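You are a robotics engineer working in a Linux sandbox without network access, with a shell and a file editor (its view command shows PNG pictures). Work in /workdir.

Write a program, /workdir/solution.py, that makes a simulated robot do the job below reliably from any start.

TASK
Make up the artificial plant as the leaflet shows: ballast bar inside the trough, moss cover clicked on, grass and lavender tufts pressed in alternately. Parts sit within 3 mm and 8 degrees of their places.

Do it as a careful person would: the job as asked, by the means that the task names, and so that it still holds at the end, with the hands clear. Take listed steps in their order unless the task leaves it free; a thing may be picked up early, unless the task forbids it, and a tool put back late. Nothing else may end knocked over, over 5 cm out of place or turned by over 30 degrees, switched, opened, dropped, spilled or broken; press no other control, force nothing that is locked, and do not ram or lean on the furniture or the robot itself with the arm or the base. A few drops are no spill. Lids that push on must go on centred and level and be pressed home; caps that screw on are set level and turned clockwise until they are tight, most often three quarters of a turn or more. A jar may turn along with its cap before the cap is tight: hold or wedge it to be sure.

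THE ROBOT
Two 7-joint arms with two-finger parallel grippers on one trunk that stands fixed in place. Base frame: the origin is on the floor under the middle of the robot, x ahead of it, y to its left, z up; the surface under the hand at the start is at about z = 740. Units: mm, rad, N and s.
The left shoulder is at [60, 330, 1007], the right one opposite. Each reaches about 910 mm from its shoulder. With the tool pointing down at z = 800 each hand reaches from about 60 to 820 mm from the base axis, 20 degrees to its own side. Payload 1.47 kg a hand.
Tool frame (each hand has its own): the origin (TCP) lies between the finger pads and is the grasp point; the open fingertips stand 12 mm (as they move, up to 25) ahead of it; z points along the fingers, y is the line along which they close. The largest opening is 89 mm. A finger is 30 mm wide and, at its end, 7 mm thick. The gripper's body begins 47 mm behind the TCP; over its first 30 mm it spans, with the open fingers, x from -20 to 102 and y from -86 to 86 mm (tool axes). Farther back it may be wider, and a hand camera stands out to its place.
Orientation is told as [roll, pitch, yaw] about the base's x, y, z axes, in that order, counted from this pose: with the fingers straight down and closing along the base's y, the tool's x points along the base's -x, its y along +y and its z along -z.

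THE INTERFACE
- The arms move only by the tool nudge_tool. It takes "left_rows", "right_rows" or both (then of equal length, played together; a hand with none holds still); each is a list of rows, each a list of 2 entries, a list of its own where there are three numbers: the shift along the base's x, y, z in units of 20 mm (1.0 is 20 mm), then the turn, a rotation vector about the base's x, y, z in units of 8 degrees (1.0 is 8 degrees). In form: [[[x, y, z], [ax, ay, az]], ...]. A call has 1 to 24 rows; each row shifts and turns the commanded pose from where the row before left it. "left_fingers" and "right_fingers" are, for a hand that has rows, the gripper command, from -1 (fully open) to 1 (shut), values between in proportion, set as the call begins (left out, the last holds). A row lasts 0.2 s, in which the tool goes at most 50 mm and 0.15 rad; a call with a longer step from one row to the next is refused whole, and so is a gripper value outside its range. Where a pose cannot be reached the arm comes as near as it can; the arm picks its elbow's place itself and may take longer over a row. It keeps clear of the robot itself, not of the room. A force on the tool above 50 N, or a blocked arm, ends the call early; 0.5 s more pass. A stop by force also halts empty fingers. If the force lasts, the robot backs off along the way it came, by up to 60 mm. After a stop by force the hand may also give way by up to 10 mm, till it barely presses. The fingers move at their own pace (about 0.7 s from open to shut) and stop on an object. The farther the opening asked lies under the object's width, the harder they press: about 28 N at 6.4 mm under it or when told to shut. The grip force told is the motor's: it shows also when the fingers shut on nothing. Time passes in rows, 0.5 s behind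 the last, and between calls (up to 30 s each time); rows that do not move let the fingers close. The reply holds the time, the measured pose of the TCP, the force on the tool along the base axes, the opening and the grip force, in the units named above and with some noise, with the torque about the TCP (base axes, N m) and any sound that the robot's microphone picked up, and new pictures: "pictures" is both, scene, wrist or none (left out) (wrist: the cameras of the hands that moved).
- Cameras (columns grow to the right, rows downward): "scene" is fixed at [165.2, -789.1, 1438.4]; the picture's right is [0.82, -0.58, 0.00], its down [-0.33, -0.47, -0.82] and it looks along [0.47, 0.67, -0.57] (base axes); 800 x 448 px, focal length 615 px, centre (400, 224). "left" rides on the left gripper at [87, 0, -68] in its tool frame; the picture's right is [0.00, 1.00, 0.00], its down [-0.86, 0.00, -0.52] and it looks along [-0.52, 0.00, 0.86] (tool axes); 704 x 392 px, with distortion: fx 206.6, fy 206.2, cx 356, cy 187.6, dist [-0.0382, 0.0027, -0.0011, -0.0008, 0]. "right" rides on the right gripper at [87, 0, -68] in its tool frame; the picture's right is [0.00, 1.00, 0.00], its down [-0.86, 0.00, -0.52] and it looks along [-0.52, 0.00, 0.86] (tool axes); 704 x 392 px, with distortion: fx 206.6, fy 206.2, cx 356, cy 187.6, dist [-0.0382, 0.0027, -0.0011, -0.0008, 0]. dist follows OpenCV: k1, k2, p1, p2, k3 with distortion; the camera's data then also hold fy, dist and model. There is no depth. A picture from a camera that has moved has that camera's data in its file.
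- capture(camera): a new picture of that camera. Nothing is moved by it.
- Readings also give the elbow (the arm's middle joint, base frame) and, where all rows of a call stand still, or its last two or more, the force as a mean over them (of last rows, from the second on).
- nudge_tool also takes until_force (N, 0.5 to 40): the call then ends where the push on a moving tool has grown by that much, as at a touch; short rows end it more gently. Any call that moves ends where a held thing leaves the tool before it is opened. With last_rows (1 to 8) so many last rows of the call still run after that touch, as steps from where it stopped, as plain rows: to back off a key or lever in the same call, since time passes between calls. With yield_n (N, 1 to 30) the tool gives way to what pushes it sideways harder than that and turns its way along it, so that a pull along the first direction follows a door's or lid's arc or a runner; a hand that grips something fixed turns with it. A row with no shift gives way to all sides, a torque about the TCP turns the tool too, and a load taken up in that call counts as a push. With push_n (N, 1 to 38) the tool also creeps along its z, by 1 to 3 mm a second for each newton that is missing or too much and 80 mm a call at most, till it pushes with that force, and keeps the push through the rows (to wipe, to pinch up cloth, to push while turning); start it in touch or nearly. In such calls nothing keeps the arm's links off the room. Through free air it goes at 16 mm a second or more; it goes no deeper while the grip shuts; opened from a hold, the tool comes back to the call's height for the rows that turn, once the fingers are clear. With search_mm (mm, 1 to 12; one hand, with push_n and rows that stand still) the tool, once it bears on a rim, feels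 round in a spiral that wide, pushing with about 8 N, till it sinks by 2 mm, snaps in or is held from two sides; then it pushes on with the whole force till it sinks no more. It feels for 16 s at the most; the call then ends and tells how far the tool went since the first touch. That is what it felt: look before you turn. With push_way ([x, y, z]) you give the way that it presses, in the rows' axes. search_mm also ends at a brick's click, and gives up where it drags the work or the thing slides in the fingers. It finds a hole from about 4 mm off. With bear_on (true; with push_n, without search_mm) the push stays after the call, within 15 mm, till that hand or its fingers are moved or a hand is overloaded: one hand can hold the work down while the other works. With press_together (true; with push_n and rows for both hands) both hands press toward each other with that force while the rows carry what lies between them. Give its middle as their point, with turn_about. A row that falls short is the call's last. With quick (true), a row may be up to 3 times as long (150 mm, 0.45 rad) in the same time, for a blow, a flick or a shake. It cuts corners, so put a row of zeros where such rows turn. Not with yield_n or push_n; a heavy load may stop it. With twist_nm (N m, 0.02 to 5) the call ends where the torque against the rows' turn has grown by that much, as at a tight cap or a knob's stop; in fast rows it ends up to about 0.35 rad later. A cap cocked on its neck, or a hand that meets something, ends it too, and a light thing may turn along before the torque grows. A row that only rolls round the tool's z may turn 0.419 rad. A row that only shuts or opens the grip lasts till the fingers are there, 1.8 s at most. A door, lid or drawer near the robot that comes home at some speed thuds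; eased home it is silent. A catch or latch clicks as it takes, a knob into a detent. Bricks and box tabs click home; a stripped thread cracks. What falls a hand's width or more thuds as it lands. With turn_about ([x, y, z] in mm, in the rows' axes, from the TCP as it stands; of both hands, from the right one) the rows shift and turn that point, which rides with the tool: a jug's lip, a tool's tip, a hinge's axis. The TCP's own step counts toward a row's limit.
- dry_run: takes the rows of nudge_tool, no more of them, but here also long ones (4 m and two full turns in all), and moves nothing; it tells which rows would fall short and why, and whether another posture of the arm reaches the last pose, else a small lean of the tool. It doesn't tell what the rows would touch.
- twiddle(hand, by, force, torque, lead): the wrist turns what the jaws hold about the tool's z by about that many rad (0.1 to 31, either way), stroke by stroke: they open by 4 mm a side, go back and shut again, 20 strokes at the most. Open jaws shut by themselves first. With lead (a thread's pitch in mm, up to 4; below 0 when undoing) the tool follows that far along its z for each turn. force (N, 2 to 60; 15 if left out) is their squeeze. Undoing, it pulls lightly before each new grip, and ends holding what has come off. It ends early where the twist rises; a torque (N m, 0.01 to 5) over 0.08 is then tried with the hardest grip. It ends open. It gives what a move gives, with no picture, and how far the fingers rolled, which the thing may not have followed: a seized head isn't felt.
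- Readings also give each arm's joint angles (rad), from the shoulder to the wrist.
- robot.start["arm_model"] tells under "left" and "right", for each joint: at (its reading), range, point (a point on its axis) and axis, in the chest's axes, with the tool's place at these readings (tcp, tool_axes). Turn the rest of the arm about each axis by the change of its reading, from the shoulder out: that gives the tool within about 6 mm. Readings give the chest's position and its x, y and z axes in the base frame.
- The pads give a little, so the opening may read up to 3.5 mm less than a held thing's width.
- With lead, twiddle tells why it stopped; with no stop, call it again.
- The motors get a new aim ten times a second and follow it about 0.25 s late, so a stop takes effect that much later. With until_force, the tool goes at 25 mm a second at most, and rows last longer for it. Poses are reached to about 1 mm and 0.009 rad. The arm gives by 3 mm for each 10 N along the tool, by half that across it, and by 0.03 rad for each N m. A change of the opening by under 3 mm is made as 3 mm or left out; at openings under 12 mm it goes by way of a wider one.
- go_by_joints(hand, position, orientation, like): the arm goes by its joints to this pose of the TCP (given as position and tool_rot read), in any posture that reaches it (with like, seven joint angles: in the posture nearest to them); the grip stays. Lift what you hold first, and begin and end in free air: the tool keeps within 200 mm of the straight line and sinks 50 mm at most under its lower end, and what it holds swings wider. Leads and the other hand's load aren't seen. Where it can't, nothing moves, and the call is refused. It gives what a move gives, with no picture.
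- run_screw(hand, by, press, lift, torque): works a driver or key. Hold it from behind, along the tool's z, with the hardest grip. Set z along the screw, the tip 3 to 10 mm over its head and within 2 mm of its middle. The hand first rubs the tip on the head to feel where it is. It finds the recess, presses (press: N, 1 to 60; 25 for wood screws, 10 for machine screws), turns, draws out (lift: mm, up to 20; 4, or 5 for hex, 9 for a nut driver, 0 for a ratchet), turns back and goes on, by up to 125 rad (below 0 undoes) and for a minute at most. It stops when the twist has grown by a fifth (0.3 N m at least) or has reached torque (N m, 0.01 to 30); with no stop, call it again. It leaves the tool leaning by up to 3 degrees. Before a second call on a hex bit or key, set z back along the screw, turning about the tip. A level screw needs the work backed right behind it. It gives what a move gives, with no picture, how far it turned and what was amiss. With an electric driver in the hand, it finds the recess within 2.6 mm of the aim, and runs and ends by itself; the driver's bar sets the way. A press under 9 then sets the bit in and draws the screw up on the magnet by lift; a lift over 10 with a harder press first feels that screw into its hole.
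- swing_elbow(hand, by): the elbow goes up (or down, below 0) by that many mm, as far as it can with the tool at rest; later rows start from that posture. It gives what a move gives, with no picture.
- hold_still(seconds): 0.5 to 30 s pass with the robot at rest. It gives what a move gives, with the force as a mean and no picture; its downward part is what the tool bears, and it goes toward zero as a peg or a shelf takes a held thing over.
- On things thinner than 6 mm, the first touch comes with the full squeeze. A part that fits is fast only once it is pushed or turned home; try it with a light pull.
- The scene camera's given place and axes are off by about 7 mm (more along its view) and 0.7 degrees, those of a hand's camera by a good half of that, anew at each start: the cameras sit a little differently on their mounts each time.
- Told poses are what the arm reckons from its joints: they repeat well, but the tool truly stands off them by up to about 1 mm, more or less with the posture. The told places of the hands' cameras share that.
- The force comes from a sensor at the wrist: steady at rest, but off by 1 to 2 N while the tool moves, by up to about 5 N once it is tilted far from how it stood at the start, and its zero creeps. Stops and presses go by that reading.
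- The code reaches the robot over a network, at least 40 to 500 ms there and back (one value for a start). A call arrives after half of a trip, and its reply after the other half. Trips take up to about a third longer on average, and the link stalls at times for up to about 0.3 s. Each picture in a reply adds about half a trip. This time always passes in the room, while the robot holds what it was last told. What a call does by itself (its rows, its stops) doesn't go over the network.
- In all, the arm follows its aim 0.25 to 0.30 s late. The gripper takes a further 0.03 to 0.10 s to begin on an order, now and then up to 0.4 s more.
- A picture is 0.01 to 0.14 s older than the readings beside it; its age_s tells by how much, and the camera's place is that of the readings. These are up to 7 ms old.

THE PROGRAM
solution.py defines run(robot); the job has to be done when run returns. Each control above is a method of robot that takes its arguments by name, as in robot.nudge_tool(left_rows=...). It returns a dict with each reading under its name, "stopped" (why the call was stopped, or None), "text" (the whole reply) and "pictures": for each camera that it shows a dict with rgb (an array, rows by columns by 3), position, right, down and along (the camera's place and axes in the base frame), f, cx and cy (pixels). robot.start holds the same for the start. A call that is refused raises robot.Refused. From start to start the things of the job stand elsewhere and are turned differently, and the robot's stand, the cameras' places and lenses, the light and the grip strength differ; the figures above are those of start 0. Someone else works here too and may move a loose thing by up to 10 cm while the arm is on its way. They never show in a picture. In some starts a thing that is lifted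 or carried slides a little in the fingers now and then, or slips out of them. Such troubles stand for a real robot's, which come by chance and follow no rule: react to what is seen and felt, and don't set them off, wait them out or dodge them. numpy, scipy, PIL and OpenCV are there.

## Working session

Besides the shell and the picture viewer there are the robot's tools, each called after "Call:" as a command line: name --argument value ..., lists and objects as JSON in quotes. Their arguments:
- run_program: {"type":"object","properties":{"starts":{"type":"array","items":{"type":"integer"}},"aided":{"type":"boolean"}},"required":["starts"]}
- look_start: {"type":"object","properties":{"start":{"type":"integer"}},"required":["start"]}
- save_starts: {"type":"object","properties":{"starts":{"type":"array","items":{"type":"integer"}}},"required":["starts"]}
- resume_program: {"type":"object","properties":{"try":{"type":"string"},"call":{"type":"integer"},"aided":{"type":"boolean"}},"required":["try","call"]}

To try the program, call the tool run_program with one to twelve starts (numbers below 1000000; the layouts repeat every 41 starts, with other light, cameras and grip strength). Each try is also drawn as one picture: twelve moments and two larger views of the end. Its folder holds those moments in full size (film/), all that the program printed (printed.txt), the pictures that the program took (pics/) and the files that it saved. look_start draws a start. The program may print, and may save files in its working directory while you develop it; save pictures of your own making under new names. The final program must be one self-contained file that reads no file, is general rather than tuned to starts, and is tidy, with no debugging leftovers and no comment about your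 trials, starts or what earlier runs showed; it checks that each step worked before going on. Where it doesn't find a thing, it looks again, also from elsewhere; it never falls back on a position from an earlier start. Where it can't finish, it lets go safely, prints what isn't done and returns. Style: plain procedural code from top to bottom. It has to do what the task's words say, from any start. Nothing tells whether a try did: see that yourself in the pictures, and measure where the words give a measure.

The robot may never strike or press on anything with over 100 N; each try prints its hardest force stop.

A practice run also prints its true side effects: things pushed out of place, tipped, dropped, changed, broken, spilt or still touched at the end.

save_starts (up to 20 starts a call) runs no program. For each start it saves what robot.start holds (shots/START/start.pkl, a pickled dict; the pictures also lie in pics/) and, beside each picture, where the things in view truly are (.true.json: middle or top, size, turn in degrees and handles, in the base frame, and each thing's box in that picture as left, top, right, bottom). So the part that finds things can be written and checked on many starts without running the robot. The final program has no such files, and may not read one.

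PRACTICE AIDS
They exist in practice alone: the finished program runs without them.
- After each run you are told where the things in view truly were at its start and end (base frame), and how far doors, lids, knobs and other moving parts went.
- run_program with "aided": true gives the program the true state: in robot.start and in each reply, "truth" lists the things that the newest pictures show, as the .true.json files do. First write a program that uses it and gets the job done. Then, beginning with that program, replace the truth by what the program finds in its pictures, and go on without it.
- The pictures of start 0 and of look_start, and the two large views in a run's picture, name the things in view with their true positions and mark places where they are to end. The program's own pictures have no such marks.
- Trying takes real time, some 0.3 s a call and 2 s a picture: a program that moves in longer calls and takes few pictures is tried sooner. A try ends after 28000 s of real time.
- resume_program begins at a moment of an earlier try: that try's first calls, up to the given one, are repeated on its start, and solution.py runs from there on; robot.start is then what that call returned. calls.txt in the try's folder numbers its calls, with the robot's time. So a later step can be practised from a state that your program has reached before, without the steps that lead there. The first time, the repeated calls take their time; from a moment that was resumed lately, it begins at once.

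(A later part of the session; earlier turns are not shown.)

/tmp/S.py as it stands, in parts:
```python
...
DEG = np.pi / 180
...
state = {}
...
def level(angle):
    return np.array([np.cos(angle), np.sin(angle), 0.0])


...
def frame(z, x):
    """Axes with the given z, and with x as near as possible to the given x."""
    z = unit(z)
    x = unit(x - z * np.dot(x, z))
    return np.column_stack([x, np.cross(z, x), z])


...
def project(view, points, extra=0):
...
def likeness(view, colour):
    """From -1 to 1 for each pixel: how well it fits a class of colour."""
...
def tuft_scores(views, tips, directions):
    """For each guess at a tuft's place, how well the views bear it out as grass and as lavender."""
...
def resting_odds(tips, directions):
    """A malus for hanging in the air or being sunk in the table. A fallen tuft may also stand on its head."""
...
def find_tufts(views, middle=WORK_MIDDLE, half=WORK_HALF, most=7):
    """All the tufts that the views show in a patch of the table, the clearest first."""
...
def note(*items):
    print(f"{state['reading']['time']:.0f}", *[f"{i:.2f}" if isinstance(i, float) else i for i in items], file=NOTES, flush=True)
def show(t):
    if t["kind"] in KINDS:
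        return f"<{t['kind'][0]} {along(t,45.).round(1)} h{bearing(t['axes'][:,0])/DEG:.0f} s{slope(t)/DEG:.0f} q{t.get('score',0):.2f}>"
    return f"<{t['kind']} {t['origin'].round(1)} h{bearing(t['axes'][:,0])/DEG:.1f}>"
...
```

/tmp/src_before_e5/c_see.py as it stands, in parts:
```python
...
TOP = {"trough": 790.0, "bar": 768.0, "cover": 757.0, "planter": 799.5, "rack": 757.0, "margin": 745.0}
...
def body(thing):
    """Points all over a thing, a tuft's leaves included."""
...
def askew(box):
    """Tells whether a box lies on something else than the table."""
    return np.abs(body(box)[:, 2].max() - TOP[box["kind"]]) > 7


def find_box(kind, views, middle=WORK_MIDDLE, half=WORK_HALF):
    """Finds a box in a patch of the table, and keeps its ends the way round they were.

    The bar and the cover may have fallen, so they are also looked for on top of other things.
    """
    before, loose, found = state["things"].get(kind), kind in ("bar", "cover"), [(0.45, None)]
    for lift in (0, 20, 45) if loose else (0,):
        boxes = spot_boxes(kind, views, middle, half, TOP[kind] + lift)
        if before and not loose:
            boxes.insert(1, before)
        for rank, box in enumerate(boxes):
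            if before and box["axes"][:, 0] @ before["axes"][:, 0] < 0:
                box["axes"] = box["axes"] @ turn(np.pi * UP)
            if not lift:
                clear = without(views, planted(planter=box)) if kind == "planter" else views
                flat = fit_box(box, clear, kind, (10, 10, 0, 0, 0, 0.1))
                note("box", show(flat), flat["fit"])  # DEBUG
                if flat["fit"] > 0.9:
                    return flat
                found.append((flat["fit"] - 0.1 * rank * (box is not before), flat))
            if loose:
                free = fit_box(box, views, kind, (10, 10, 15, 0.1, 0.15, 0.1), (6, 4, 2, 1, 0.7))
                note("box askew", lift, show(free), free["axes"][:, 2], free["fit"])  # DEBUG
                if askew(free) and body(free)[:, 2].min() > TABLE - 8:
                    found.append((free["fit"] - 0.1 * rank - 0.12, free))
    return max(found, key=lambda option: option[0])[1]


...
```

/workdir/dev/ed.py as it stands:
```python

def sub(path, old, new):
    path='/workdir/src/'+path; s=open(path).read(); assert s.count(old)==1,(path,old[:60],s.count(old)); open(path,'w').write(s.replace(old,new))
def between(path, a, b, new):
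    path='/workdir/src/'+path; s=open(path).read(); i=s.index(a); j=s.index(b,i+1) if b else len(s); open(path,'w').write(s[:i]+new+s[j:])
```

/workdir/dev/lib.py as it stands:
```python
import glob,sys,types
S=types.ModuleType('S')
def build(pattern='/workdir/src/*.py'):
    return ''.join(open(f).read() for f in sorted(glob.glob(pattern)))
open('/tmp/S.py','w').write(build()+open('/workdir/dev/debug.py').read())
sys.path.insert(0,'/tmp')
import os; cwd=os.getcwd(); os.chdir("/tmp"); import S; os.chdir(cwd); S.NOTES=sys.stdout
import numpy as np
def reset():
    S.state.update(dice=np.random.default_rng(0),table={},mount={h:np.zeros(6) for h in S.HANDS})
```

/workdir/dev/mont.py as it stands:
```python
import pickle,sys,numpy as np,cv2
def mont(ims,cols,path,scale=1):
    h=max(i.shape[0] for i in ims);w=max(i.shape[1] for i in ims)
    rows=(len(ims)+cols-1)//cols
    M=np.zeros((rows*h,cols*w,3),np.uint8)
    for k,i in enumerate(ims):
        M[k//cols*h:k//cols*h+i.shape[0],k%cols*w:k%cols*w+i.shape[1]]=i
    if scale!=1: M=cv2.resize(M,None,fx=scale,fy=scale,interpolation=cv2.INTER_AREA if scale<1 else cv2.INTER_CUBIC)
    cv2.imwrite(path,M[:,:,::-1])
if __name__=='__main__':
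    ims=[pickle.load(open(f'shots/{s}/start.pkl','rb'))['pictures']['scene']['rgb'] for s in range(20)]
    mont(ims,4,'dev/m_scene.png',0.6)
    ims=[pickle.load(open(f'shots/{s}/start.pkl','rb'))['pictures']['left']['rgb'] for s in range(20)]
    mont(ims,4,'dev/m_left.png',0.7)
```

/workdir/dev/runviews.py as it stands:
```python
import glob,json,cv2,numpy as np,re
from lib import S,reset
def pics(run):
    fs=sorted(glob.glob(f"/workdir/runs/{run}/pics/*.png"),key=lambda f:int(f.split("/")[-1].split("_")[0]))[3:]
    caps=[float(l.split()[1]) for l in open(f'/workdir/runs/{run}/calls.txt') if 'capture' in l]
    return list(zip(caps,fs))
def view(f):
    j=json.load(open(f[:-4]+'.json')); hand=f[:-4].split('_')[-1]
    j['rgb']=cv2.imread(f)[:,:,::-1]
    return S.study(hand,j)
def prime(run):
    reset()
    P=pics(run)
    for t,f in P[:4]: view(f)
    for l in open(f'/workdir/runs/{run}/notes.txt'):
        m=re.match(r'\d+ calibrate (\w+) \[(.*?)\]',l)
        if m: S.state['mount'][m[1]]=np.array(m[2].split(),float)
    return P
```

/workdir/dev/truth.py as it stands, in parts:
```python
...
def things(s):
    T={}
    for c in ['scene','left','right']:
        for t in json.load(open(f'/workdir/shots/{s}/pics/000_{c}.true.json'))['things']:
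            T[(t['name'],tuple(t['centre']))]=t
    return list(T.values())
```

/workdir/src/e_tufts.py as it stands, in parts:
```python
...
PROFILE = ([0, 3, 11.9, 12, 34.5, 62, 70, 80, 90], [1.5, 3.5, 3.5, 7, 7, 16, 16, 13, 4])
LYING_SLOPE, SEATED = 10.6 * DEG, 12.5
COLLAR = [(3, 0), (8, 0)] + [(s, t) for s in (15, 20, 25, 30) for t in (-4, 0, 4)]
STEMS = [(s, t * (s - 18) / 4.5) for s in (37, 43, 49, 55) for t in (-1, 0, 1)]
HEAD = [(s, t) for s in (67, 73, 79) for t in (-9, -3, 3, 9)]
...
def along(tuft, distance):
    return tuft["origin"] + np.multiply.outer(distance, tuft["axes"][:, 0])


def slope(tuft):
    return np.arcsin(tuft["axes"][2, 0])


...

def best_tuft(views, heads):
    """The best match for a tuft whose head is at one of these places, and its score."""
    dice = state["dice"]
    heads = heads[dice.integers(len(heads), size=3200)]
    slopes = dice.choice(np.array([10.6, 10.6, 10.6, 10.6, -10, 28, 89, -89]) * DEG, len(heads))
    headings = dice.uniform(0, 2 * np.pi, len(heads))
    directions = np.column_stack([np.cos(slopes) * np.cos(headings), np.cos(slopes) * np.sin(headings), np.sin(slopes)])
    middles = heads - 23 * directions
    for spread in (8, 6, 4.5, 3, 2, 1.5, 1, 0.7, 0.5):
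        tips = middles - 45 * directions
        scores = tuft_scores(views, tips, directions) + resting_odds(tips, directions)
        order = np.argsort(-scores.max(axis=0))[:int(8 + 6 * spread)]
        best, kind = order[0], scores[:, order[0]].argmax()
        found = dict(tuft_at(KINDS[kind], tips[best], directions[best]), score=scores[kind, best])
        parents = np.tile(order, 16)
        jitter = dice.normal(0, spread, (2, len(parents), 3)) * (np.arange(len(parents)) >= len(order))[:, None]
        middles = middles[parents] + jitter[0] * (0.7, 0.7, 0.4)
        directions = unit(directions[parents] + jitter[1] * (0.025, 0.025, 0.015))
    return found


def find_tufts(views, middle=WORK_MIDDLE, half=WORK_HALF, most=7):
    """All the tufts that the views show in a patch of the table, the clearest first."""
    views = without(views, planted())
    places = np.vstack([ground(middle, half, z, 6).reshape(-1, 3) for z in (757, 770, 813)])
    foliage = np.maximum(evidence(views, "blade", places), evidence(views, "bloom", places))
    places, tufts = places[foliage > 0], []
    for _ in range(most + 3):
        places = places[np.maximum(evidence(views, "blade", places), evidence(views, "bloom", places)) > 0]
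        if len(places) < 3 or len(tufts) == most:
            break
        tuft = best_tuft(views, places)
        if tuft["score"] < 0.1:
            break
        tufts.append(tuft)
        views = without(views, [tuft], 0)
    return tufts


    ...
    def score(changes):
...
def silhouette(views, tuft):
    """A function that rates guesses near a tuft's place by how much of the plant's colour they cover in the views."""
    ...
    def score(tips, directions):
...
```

View /workdir/dev/a.png

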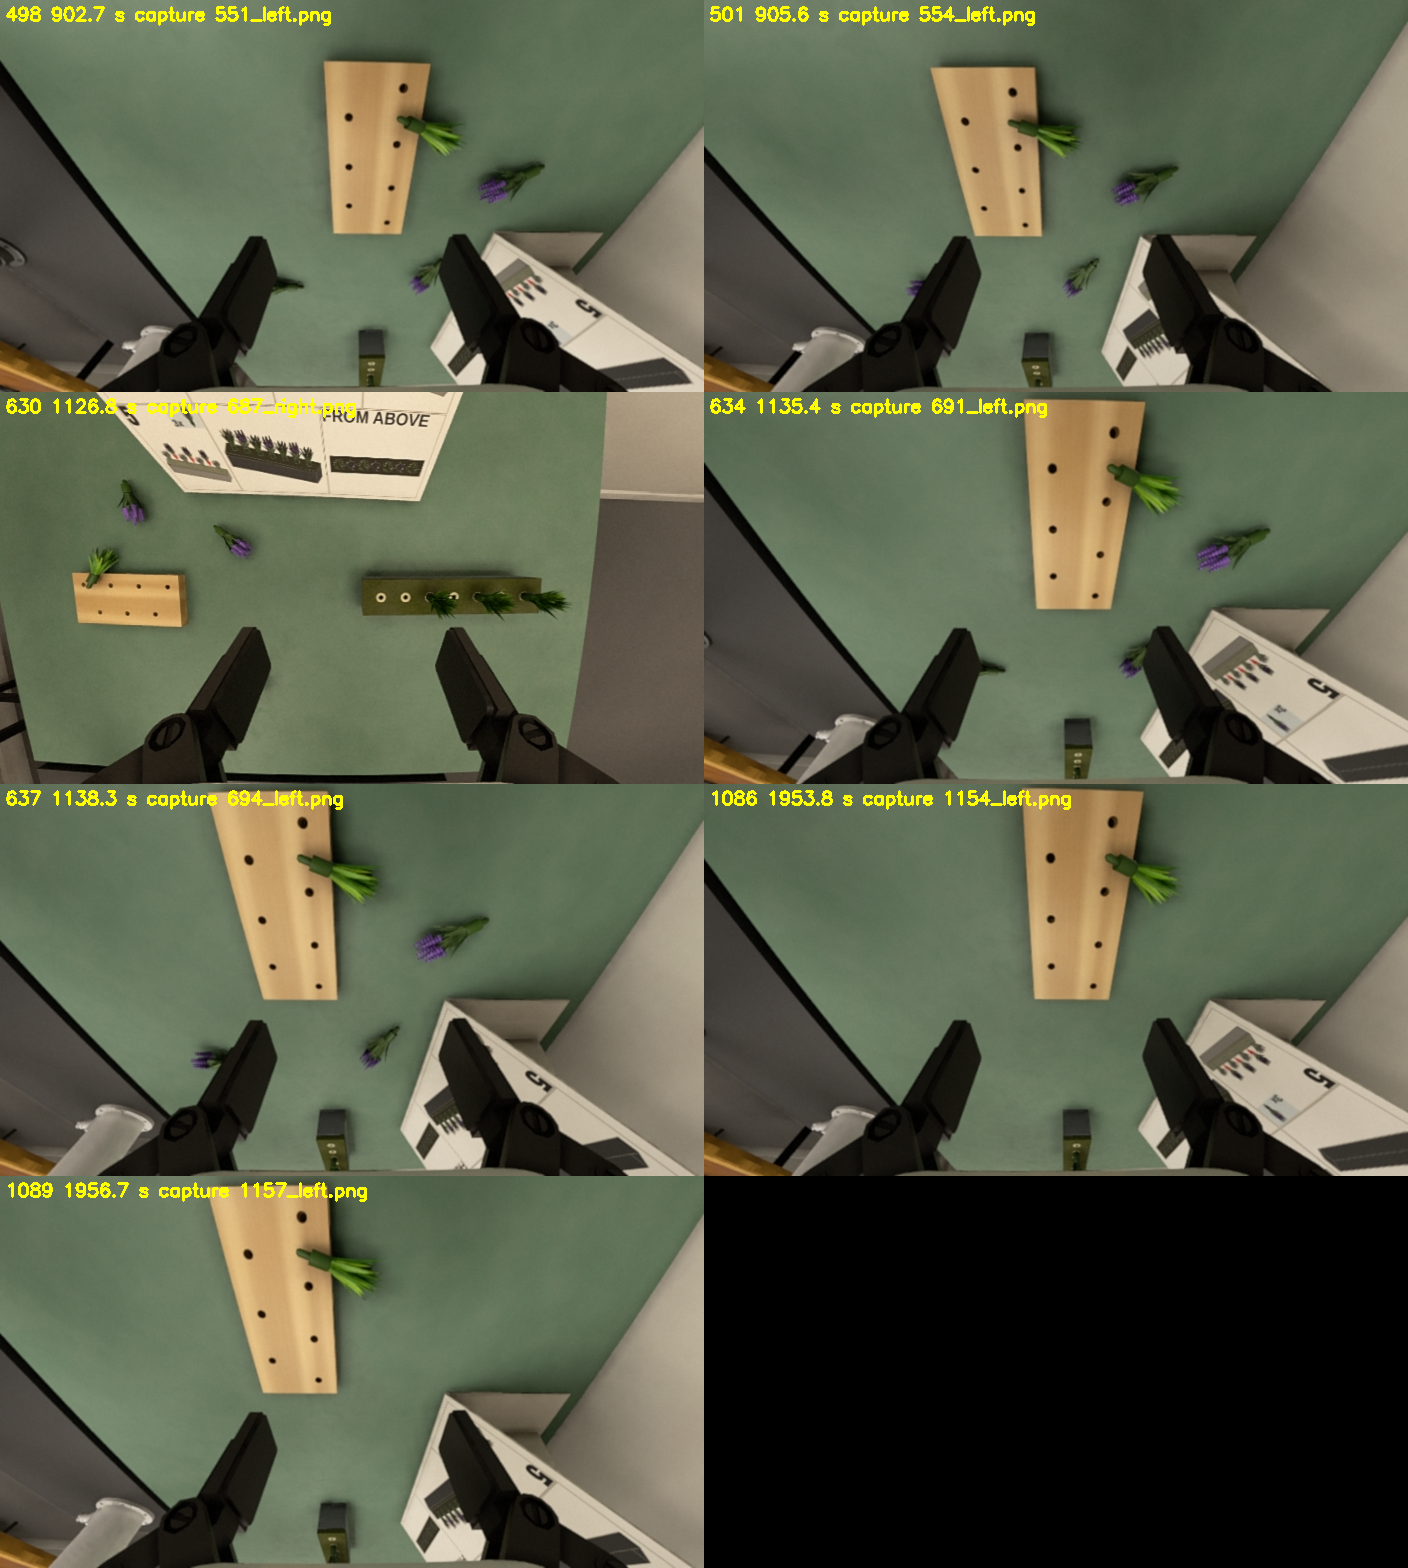

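```bash
cd /workdir && cat > dev/t_prop.py <<'EOF'
import sys; sys.path.insert(0,'/workdir/dev')
from runviews import *
from mont import mont
P=prime('029_start128')
S.state.update(planted=[],things={'rack':dict(kind='rack',origin=np.array([565,164,757.]),axes=S.frame(S.UP,S.level(-91*S.DEG)))},reading={'time':0})
def V(a,b): return [view(f) for t,f in P if a<=t<=b]
for a,b in ((895,906),(1135,1139),(1948,1957),(862,894)):
    vs=V(a,b)
    print(a,len(vs))
    for k in range(4):
        ts=S.find_tufts(vs,np.array([627,205.]),(60,60),1)
        t=ts[0]; print('  ',S.show(t), S.resting_odds(t['origin'][None],t['axes'][:,0][None]))
    for h in (-23,-18):
      for sl in (-12,-6,0):
        d=S.level(h*S.DEG)*np.cos(sl*S.DEG)+S.UP*np.sin(sl*S.DEG)
        tip=np.array([627,205,761.])-45*d
        print('  true',h,sl,S.tuft_scores(vs,tip[None],d[None]).ravel(),S.resting_odds(tip[None],d[None]))
vs=V(895,906)+V(1135,1139)
ims=[]
for v in vs:
    c=S.project(v,np.array([627,205,761.])).astype(int)
    for n in ('green','blade','slate'):
        im=((S.likeness(v,n)+1)*127).astype(np.uint8)[c[1]-50:c[1]+50,c[0]-50:c[0]+50]
        ims.append(np.dstack([cv2.resize(im,None,fx=3,fy=3)]*3))
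mont(ims,6,'dev/a.png',0.7)
EOF
python3 dev/t_prop.py
```

```text
895 2
   <g [633.6 207.4 785.1] h-128 s-85 q0.35> [-0.]
   <g [633.1 207.8 785.2] h-117 s-84 q0.36> [-0.]
   <g [633.7 207.7 785.2] h-115 s-84 q0.35> [-0.]
   <g [630.5 209.9 785.7] h-112 s-81 q0.35> [-0.]
  true -23 -12 [0.3  0.04] [-0.04]
  true -23 -6 [ 0.21 -0.02] [-0.04]
  true -23 0 [ 0.14 -0.05] [-0.04]
  true -18 -12 [ 0.16 -0.08] [-0.04]
  true -18 -6 [ 0.19 -0.03] [-0.04]
  true -18 0 [ 0.19 -0.01] [-0.04]
1135 2
   <g [630.1 202.9 785. ] h149 s-90 q0.37> [-0.]
   <g [628.5 203.7 784.8] h93 s-89 q0.37> [-0.]
   <g [628.9 203.9 785. ] h48 s-89 q0.37> [-0.]
   <g [630.4 201.9 785.2] h-29 s-85 q0.37> [-0.]
  true -23 -12 [0.33 0.03] [-0.04]
  true -23 -6 [ 0.25 -0.01] [-0.04]
  true -23 0 [ 0.2  -0.04] [-0.04]
  true -18 -12 [ 0.25 -0.06] [-0.04]
  true -18 -6 [ 0.21 -0.07] [-0.04]
  true -18 0 [ 0.21 -0.05] [-0.04]
1948 2
   <g [630.2 202.1 785.2] h-40 s-84 q0.37> [-0.]
   <g [629.  203.9 784.9] h-126 s-90 q0.37> [-0.]
   <g [629.9 202.5 784.9] h179 s-90 q0.37> [-0.]
   <g [631.1 201.8 785.2] h-27 s-84 q0.37> [-0.]
  true -23 -12 [0.33 0.03] [-0.04]
  true -23 -6 [ 0.26 -0.01] [-0.04]
  true -23 0 [ 0.21 -0.03] [-0.04]
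  true -18 -12 [ 0.24 -0.07] [-0.04]
  true -18 -6 [ 0.22 -0.06] [-0.04]
  true -18 0 [ 0.2  -0.06] [-0.04]
862 3Traceback (most recent call last):
  File "/workdir/dev/t_prop.py", line 12, in <module>
    t=ts[0]; print('  ',S.show(t), S.resting_odds(t['origin'][None],t['axes'][:,0][None]))
      ~~^^^
IndexError: list index out of range
```

View /workdir/dev/a.png

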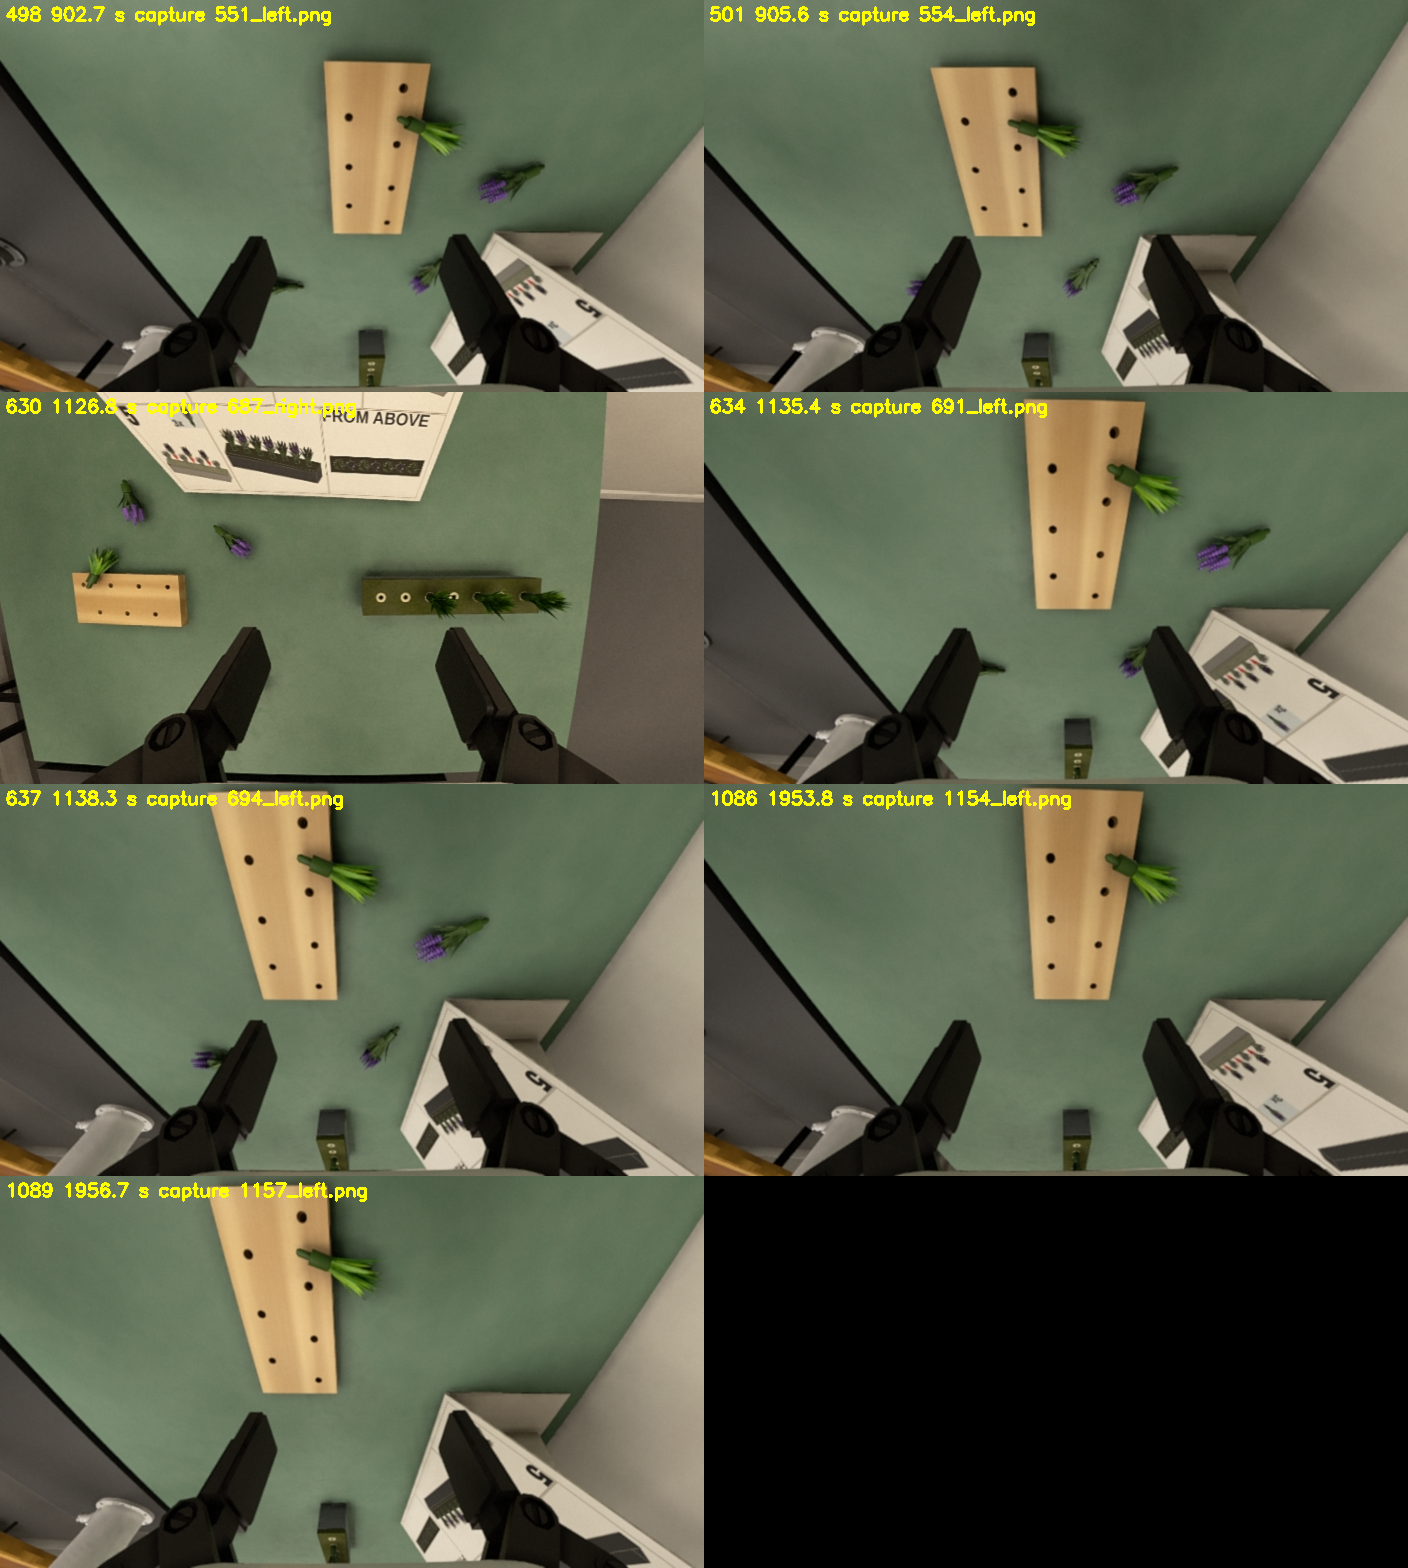

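```bash
cd /workdir && cat > dev/t_prop.py <<'EOF'
import sys; sys.path.insert(0,'/workdir/dev')
from runviews import *
from mont import mont
P=prime('029_start128')
S.state.update(planted=[],things={'rack':dict(kind='rack',origin=np.array([565,164,757.]),axes=S.frame(S.UP,S.level(-91*S.DEG)))},reading={'time':0})
def V(a,b): return [view(f) for t,f in P if a<=t<=b]
vs=V(1135,1139)
rng=np.random.default_rng(0)
c=np.array([627,205,761.])+rng.normal(0,3,(20000,3)); h=np.radians(-23+rng.normal(0,5,20000)); sl=np.radians(-10+rng.normal(0,6,20000))
d=np.column_stack([np.cos(sl)*np.cos(h),np.cos(sl)*np.sin(h),np.sin(sl)])
sc=S.tuft_scores(vs,c-45*d,d)[0]; k=sc.argmax(); print(sc[k],c[k],np.degrees([h[k],sl[k]]),S.resting_odds((c-45*d)[k:k+1],d[k:k+1]))
ims=[]
for v in vs:
    p=S.project(v,np.array([627,205,761.])).astype(int)
    for n in ('green','blade','slate'):
        im=((S.likeness(v,n)+1)*127).astype(np.uint8)[p[1]-50:p[1]+50,p[0]-50:p[0]+50]
        ims.append(np.dstack([cv2.resize(im,None,fx=3,fy=3)]*3))
    for s in (15,20,25,30,50,70):
        q=S.project(v,c[k]+(s-45)*d[k]).round().astype(int); print(s,v['tint'][q[1],q[0]])
mont(ims,6,'dev/a.png',0.7)
EOF
python3 dev/t_prop.py
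```

```text
0.4340967149003761 [625.8  205.23 757.92] [-22.57 -21.25] [-0.16]
15 [-0.16 -0.79 -0.63]
20 [-0.13 -0.66 -0.48]
25 [-0.14 -0.68 -0.53]
30 [-0.17 -0.78 -0.58]
50 [-0.19 -0.71 -0.22]
70 [-0.27 -1.18 -0.26]
15 [-0.09 -0.46 -0.36]
20 [-0.12 -0.59 -0.44]
25 [-0.14 -0.62 -0.48]
30 [-0.16 -0.72 -0.55]
50 [-0.39 -1.75 -0.51]
70 [-0.66 -1.7  -1.  ]
```

View /workdir/dev/a.png

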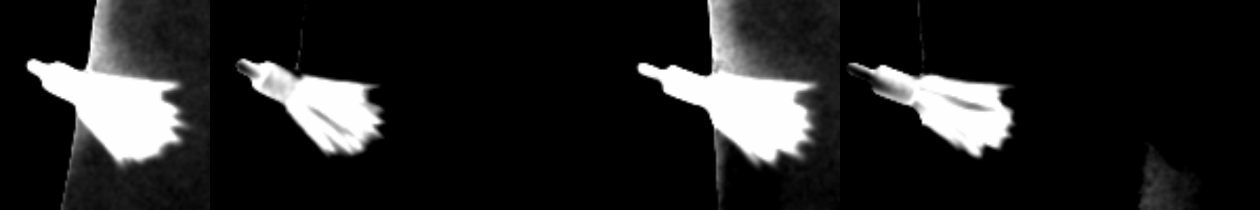

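```bash
cd /workdir && cat dev/t_head.py; grep -E "examine|chosen" runs/029_start137/notes.txt runs/025_start103/notes.txt | grep -E "s-?[6-9][0-9]" | cut -c1-220 | head; cat > /tmp/e6.py <<'EOF'
import sys; sys.path.insert(0,'/workdir/dev')
from ed import *
sub('e_tufts.py','''def best_tuft(views, heads):
    """The best match for a tuft whose head is at one of these places, and its score."""
    dice = state["dice"]
    heads = heads[dice.integers(len(heads), size=3200)]
    slopes = dice.choice(np.array([10.6, 10.6, 10.6, 10.6, -10, 28, 89, -89]) * DEG, len(heads))
''','''def best_tuft(views, heads, slopes):
    """The best match for a tuft whose head is at one of these places, and its score."""
    dice = state["dice"]
    heads = heads[dice.integers(len(heads), size=3200)]
    slopes = dice.choice(np.array(slopes) * DEG, len(heads))
''')
sub('e_tufts.py','''    """All the tufts that the views show in a patch of the table, the clearest first."""
''','''    """All the tufts that the views show in a patch of the table, the clearest first.

    Seen end on, a standing tuft fits into any green patch, so it has to cover more green than a lying one would.
    """
''')
sub('e_tufts.py','''        tuft = best_tuft(views, places)
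        if tuft["score"] < 0.1:
            break
''','''        tuft = best_tuft(views, places, LYING + STANDING)
        if tuft["score"] < 0.1:
            break
        if abs(slope(tuft)) > 1.0:
            near = np.argsort(np.linalg.norm(places - along(tuft, 68.0), axis=1))[:150]
            rivals = tuft, best_tuft(views, places[near], LYING)
            note("rivals", *[(show(t), silhouette(views, t)(t["origin"][None], t["axes"].T[:1])) for t in rivals])  # DEBUG
            tuft = max(rivals, key=lambda rival: silhouette(views, rival)(rival["origin"][None], rival["axes"].T[:1]))
''')
sub('e_tufts.py','LYING_SLOPE, SEATED = 10.6 * DEG, 12.5\n','LYING_SLOPE, SEATED = 10.6 * DEG, 12.5\nLYING, STANDING = (10.6, 10.6, 10.6, 10.6, -15, 28), (89, -89)\n')
sub('c_see.py','''    return np.abs(body(box)[:, 2].max() - TOP[box["kind"]]) > 7''','''    return body(box)[:, 2].max() > TOP[box["kind"]] + 7''')
sub('c_see.py','''    The bar and the cover may have fallen, so they are also looked for on top of other things.
    """
    before, loose, found = state["things"].get(kind), kind in ("bar", "cover"), [(0.45, None)]
''','''    The bar and the cover may have fallen, so they are also looked for on top of other things,
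    once the right camera is known well enough to tell heights.
    """
    before, found = state["things"].get(kind), [(0.45, None)]
    loose = kind in ("bar", "cover") and state["mount"]["right"].any()
''')
EOF
python3 /tmp/e6.py
```

```text
import pickle,types
from runviews import *
run='024_start103'
st=pickle.load(open('/workdir/shots/0/start.pkl','rb')); S.begin(types.SimpleNamespace(start=st))
P=prime(run)
S.state['planted']=[0,2,4,6,1,3]; S.state['parts']=['planter']
S.state['things']={'planter':dict(kind='planter',origin=np.array([482,-301,799.5]),axes=S.frame(S.UP,S.level(120*S.DEG)))}
S.park=lambda h:None
for T in (1551,1587,1617,1653,1691,1732):
    V=[view(f) for t,f in P if t<=T+.6][-4:]
    S.sweep=lambda a:V
    S.survey(); print([S.show(t) for t in S.state['tufts']], S.show(S.state['things']['planter']))
    for t in S.state['tufts']:
        g=S.tuft_grip('left',t,True); print(g)
runs/029_start137/notes.txt:276 examine <g [544.4 324.7 753.8] h-129 s11 q1.36> <l [647.6 370.5 752. ] h-83 s9 q0.53> <g [642.7 265.8 786.1] h-42 s-77 q0.37>
runs/029_start137/notes.txt:700 chosen <g [624.4 280.5 800.2] h85 s-76 q0.21> left True 11.25 34
runs/029_start137/notes.txt:711 examine <l [677.6 354.6 752. ] h-162 s9 q0.64> <g [625.3 279.2 792.4] h-147 s85 q0.35>
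runs/029_start137/notes.txt:860 chosen <g [625.3 279.2 792.4] h-147 s85 q0.35> left False 10.00 52
runs/029_start137/notes.txt:873 examine <l [637.1 366.9 752. ] h-52 s9 q0.63> <g [625.3 279.5 791.6] h-137 s85 q0.35>
runs/025_start103/notes.txt:1553 chosen <l [337.1 -63.8 785.8] h-74 s-80 q0.31> left True 11.25 34
runs/025_start103/notes.txt:1563 examine <l [332.9 -60.4 787.2] h177 s-84 q1.12>
```

```bash
cd /workdir && cat > dev/t_riv.py <<'EOF'
import sys; sys.path.insert(0,'/workdir/dev')
from runviews import *
import time
def rack(x,y,h): return {'rack':dict(kind='rack',origin=np.array([x,y,757.]),axes=S.frame(S.UP,S.level(h*S.DEG)))}
def test(run,things,mid,times,n,mountrun=None):
    P=prime(run)
    S.state.update(planted=[],things=things,reading={'time':0})
    for T in times:
        vs=[view(f) for t,f in P if t<=T+.9][-n:]
        t0=time.time(); ts=S.find_tufts(vs,np.array(mid,float),(70,70),2); print(run,T,[S.show(t) for t in ts],round(time.time()-t0,1))
test('029_start128',rack(565,164,-91),(627,205),(905,964,1138,1956),2)
test('029_start128',rack(565,164,-91),(627,205),(955,1017,1073),4)
test('029_start137',rack(600,195,-90),(626,279),(276,711,873),2)
test('029_start137',rack(600,195,-90),(626,279),(700,),4)
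test('024_start103',{},(333,-60),(1551,1587,1617),4)
EOF
python3 dev/t_riv.py | cut -c1-230
```

```text
0 rivals ('<g [630.5 209.5 785.3] h-111 s-83 q0.35>', array([0.31])) ('<g [622.8 206.6 763.1] h-24 s-21 q0.36>', array([0.54]))
029_start128 905 ['<g [622.8 206.6 763.1] h-24 s-21 q0.36>'] 0.2
0 rivals ('<g [629.3 203.3 785.1] h-180 s-89 q0.37>', array([0.28])) ('<g [622.5 207.9 766.2] h-22 s-21 q0.38>', array([0.55]))
029_start128 964 ['<g [622.5 207.9 766.2] h-22 s-21 q0.38>'] 0.2
0 rivals ('<g [629.8 202.8 785. ] h96 s-89 q0.37>', array([0.27])) ('<g [623.2 207.2 763.1] h-22 s-20 q0.40>', array([0.57]))
029_start128 1138 ['<g [623.2 207.2 763.1] h-22 s-20 q0.40>'] 0.2
0 rivals ('<g [630.2 202.9 785. ] h149 s-89 q0.37>', array([0.28])) ('<g [622.2 207.7 764. ] h-22 s-18 q0.39>', array([0.56]))
029_start128 1956 ['<g [622.2 207.7 764. ] h-22 s-18 q0.39>'] 0.2
0 rivals ('<g [635.5 200.3 772.1] h114 s-76 q0.23>', array([0.25])) ('<g [621.  207.5 765.6] h-24 s-21 q0.22>', array([0.34]))
029_start128 955 ['<g [621.  207.5 765.6] h-24 s-21 q0.22>'] 0.4
0 rivals ('<g [630.7 189.6 785.9] h55 s-79 q0.25>', array([0.21])) ('<g [640.3 197.3 752.9] h141 s10 q0.22>', array([0.3]))
029_start128 1017 ['<g [640.3 197.3 752.9] h141 s10 q0.22>'] 0.4
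0 rivals ('<g [636.3 238.3 840.8] h-128 s-77 q0.24>', array([0.07])) ('<g [640.  195.6 758.1] h133 s21 q0.21>', array([0.26]))
029_start128 1073 ['<g [640.  195.6 758.1] h133 s21 q0.21>'] 0.4
0 rivals ('<g [644.3 264.4 785.8] h-26 s-78 q0.37>', array([0.31])) ('<g [729.3 274.2 752. ] h166 s10 q0.44>', array([0.63]))
029_start137 276 ['<l [649.  371.  751.8] h-84 s11 q0.53>', '<g [729.3 274.2 752. ] h166 s10 q0.44>'] 0.3
0 rivals ('<g [625.9 280.1 793.1] h-139 s86 q0.35>', array([0.24])) ('<g [641.6 271.9 794. ] h154 s33 q0.11>', array([0.18]))
029_start137 711 ['<l [678.5 356.2 751.8] h-162 s9 q0.65>', '<g [625.9 280.1 793.1] h-139 s86 q0.35>'] 0.3
0 rivals ('<g [626.8 280.6 791.3] h-135 s86 q0.35>', array([0.28])) ('<g [645.4 280.7 777.7] h-170 s34 q0.13>', array([0.18]))
029_start137 873 ['<l [637.2 367.8 753. ] h-51 s10 q0.61>', '<g [626.8 280.6 791.3] h-135 s86 q0.35>'] 0.3
029_start137 700 [] 0.1
0 rivals ('<l [337.  -61.1 784.9] h1 s-84 q0.32>', array([0.08])) ('<l [325.2 -42.6 751.8] h-61 s9 q0.03>', array([-0.08]))
024_start103 1551 ['<l [337.  -61.1 784.9] h1 s-84 q0.32>'] 0.4
0 rivals ('<l [338.4 -62.9 785.2] h-32 s-83 q0.30>', array([0.03])) ('<l [316.4 -48.2 752.2] h-33 s9 q0.08>', array([-0.02]))
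024_start103 1587 ['<l [338.4 -62.9 785.2] h-32 s-83 q0.30>'] 0.4
0 rivals ('<l [335.9 -61.7 784.6] h-71 s-87 q0.34>', array([0.14])) ('<l [329.1 -37.7 752.2] h-72 s9 q0.06>', array([-0.05]))
024_start103 1617 ['<l [335.9 -61.7 784.6] h-71 s-87 q0.34>'] 0.4
```

```bash
cd /workdir && grep -B12 "out of reach" runs/029_start129/notes.txt | cut -c1-200 | grep -v "peg fit"; grep -E " planter |put down right <planter" runs/029_*/notes.txt | grep -v box | cut -c1-140; grep -B8 "did not shut" runs/029_start134/notes.txt runs/029_start129/notes.txt runs/029_start130/notes.txt -h| cut -c1-220; grep -B3 "not sit well" runs/029_*/notes.txt -h | grep inspect
```

```text
282 box <rack [595.4 195.3 757. ] h90.0> 0.83
282 box <rack [595.3 195.3 757. ] h90.1> 0.83
282 box <rack [833.7 624.2 757. ] h89.2> 0.41
282 survey <leaflet [888.6 -80.  871.7] h90.0> <planter [ 540.9 -200.6  799.5] h29.1> <rack [595.4 195.3 757. ] h90.0> <l [369.5 175.7 752. ] h173 s9 q0.59> <l [466.9 102.6 751.9] h-44 s10 q0.48> <l [
282 STEP plant (0,) 0
282 chosen <g [725.1 131.3 751.9] h20 s9 q0.37> left True 1.52 34
293 examine <g [728.4 133.4 753.9] h18 s11 q1.25>
303 grasp left grass 13.90 [-0.34  0.61  0.69]
324 offered [476.1  40.1 845.8] -9.79 -6.06 <g [475.8   9.8 859.2] h-90 s61 q0.59> None
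335 received 67.00 32.30 [1.4, 0.4, 0.0]
361 inspect [-3.65  0.85 67.44] [ 2.52 -0.51 22.89] 3 None
365 Setback: the socket is out of reach
runs/029_start127/notes.txt:119 planter False False [100.   219.59 339.18]
runs/029_start127/notes.txt:134 grasp right planter 58.10 [ 0.03 -0.65 -0.55]
runs/029_start127/notes.txt:142 put down right <planter [ 540.  -280.   799.5] h30.0> -0.20
runs/029_start128/notes.txt:262 planter True False [ 90.19 152.05 258.66]
runs/029_start128/notes.txt:277 grasp right planter 58.10 [ 0.25  0.2  -0.35]
runs/029_start128/notes.txt:286 put down right <planter [ 580.  -420.   799.5] h90.0> -0.20
runs/029_start129/notes.txt:217 planter False False [199.42 308.61 417.8 ]
runs/029_start129/notes.txt:231 grasp right planter 58.10 [ 0.32 -0.55 -0.45]
runs/029_start129/notes.txt:237 put down right <planter [ 540.  -200.   799.5] h30.0> 0.20
runs/029_start130/notes.txt:241 planter True False [148.11 265.87 383.62]
runs/029_start131/notes.txt:116 planter True True [ 50.45  55.7  154.31]
runs/029_start131/notes.txt:131 grasp right planter 58.00 [-0.83  0.04 -0.25]
runs/029_start131/notes.txt:140 put down right <planter [ 540.  -360.   799.5] h90.0> 0.20
runs/029_start132/notes.txt:201 planter True True [ 20.64 136.96 253.28]
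runs/029_start132/notes.txt:218 grasp right planter 58.00 [-0.07  0.07  0.05]
runs/029_start132/notes.txt:225 put down right <planter [ 560.  -260.   799.5] h180.0> 5.90
runs/029_start134/notes.txt:151 planter True True [ 62.67  -3.7  113.26]
runs/029_start134/notes.txt:169 grasp right planter 57.90 [ 0.57 -0.43 -0.25]
runs/029_start134/notes.txt:180 put down right <planter [ 540.  -280.   799.5] h150.0> 0.30
runs/029_start136/notes.txt:132 planter True True [104.53 117.29 202.32]
runs/029_start136/notes.txt:154 grasp right planter 57.90 [ 0.51 -0.25 -0.25]
runs/029_start136/notes.txt:163 put down right <planter [ 580.  -340.   799.5] h90.0> 0.10
runs/029_start137/notes.txt:192 planter False True [113.72 232.42 351.11]
runs/029_start137/notes.txt:209 grasp right planter 58.00 [ 0.45 -0.51  0.25]
runs/029_start137/notes.txt:216 put down right <planter [ 540.  -220.   799.5] h30.0> 0.10
runs/029_start138/notes.txt:200 planter True True [ 53.67  53.85 136.11]
runs/029_start138/notes.txt:219 grasp right planter 58.00 [ 0.62 -0.56  0.65]
runs/029_start138/notes.txt:229 put down right <planter [ 580.  -360.   799.5] h90.0> 0.50
516 alike 0.96
523 feel [ 2.91 -0.86  0.16] [ 2.76 -0.99  1.23]
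525   pushed [ 2.28 -0.58  9.91]
528 press 17 ['heard: snap'] [ 508.7 -262.   854.7] [-4.7, 0.0, 17.2]
533 STEP plant (6,) 0
533 chosen <g [726.3 290.7 790.5] h-115 s33 q0.27> left True 3.97 34
543 examine <g [727.2 312.3 783.3] h-1 s-79 q0.88>
556 grasp left grass 0.00 [-0.17  0.16  0.21]
558 Setback: the fingers did not shut on the grass
--
88 box <rack [596.9 195.9 757. ] h90.1> 0.98
88 survey <leaflet [888.6 -80.  871.7] h90.0> <bar [ 712.5 -442.   768. ] h161.8> <cover [ 670.9 -346.2  757. ] h0.8> <trough [ 621.7 -183.8  790. ] h24.3> <rack [596.9 195.9 757. ] h90.1> <l [365.3 176.4 752.1] h175 s10
88 STEP put_bar_in () 1
95 box <trough [ 621.6 -184.2  790. ] h24.5> 0.99
95 measure right <trough [ 621.6 -184.2  790. ] h24.5> 0.99 0.83 None None
100 box <bar [ 709.7 -440.8  768. ] h162.6> 1.00
100 measure right <bar [ 709.7 -440.8  768. ] h162.6> 1.00 3.54 None None
110 grasp right bar 0.00 [2.34 0.94 4.97]
113 Setback: the fingers did not shut on the bar
--
144 measure right <trough [ 500.5 -185.2  790. ] h168.8> 0.99 1.01 None None
146 bar seated [-0.8   1.85  0.  ] [0.   0.   0.35] 1.00
146 STEP click_cover_on () 0
149 box <trough [ 500.4 -185.1  790. ] h168.9> 0.99
149 measure right <trough [ 500.4 -185.1  790. ] h168.9> 0.99 0.30 None None
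152 box <cover [ 505.8 -333.4  757. ] h17.5> 1.00
152 measure right <cover [ 506.1 -333.4  757. ] h17.4> 1.00 2.11 [0, 1, 2, 3, 4, 5, 6] 0.13
163 grasp right cover 3.90 [ 6.03  3.09 12.65]
166 Setback: the fingers did not shut on the cover
554 inspect [ 1.68 -5.51 41.5 ] [ 4.94  1.37 -2.86] 2 None
1683 inspect [ 1.43 -3.38 44.51] [-1.77 -1.22 -0.32] 2 None
1038 inspect [ 8.07  4.81 49.73] [3.08 1.65 5.12] 3 None
1169 inspect [ 2.94 -2.06 55.03] [-1.13 -2.59 10.21] 1 None
644 inspect [-0.38  1.52 68.78] [ 0.44  0.56 23.8 ] 1 None
539 inspect [-4.53  4.59 41.25] [-3.09 -2.79 -3.12] 3 None
```

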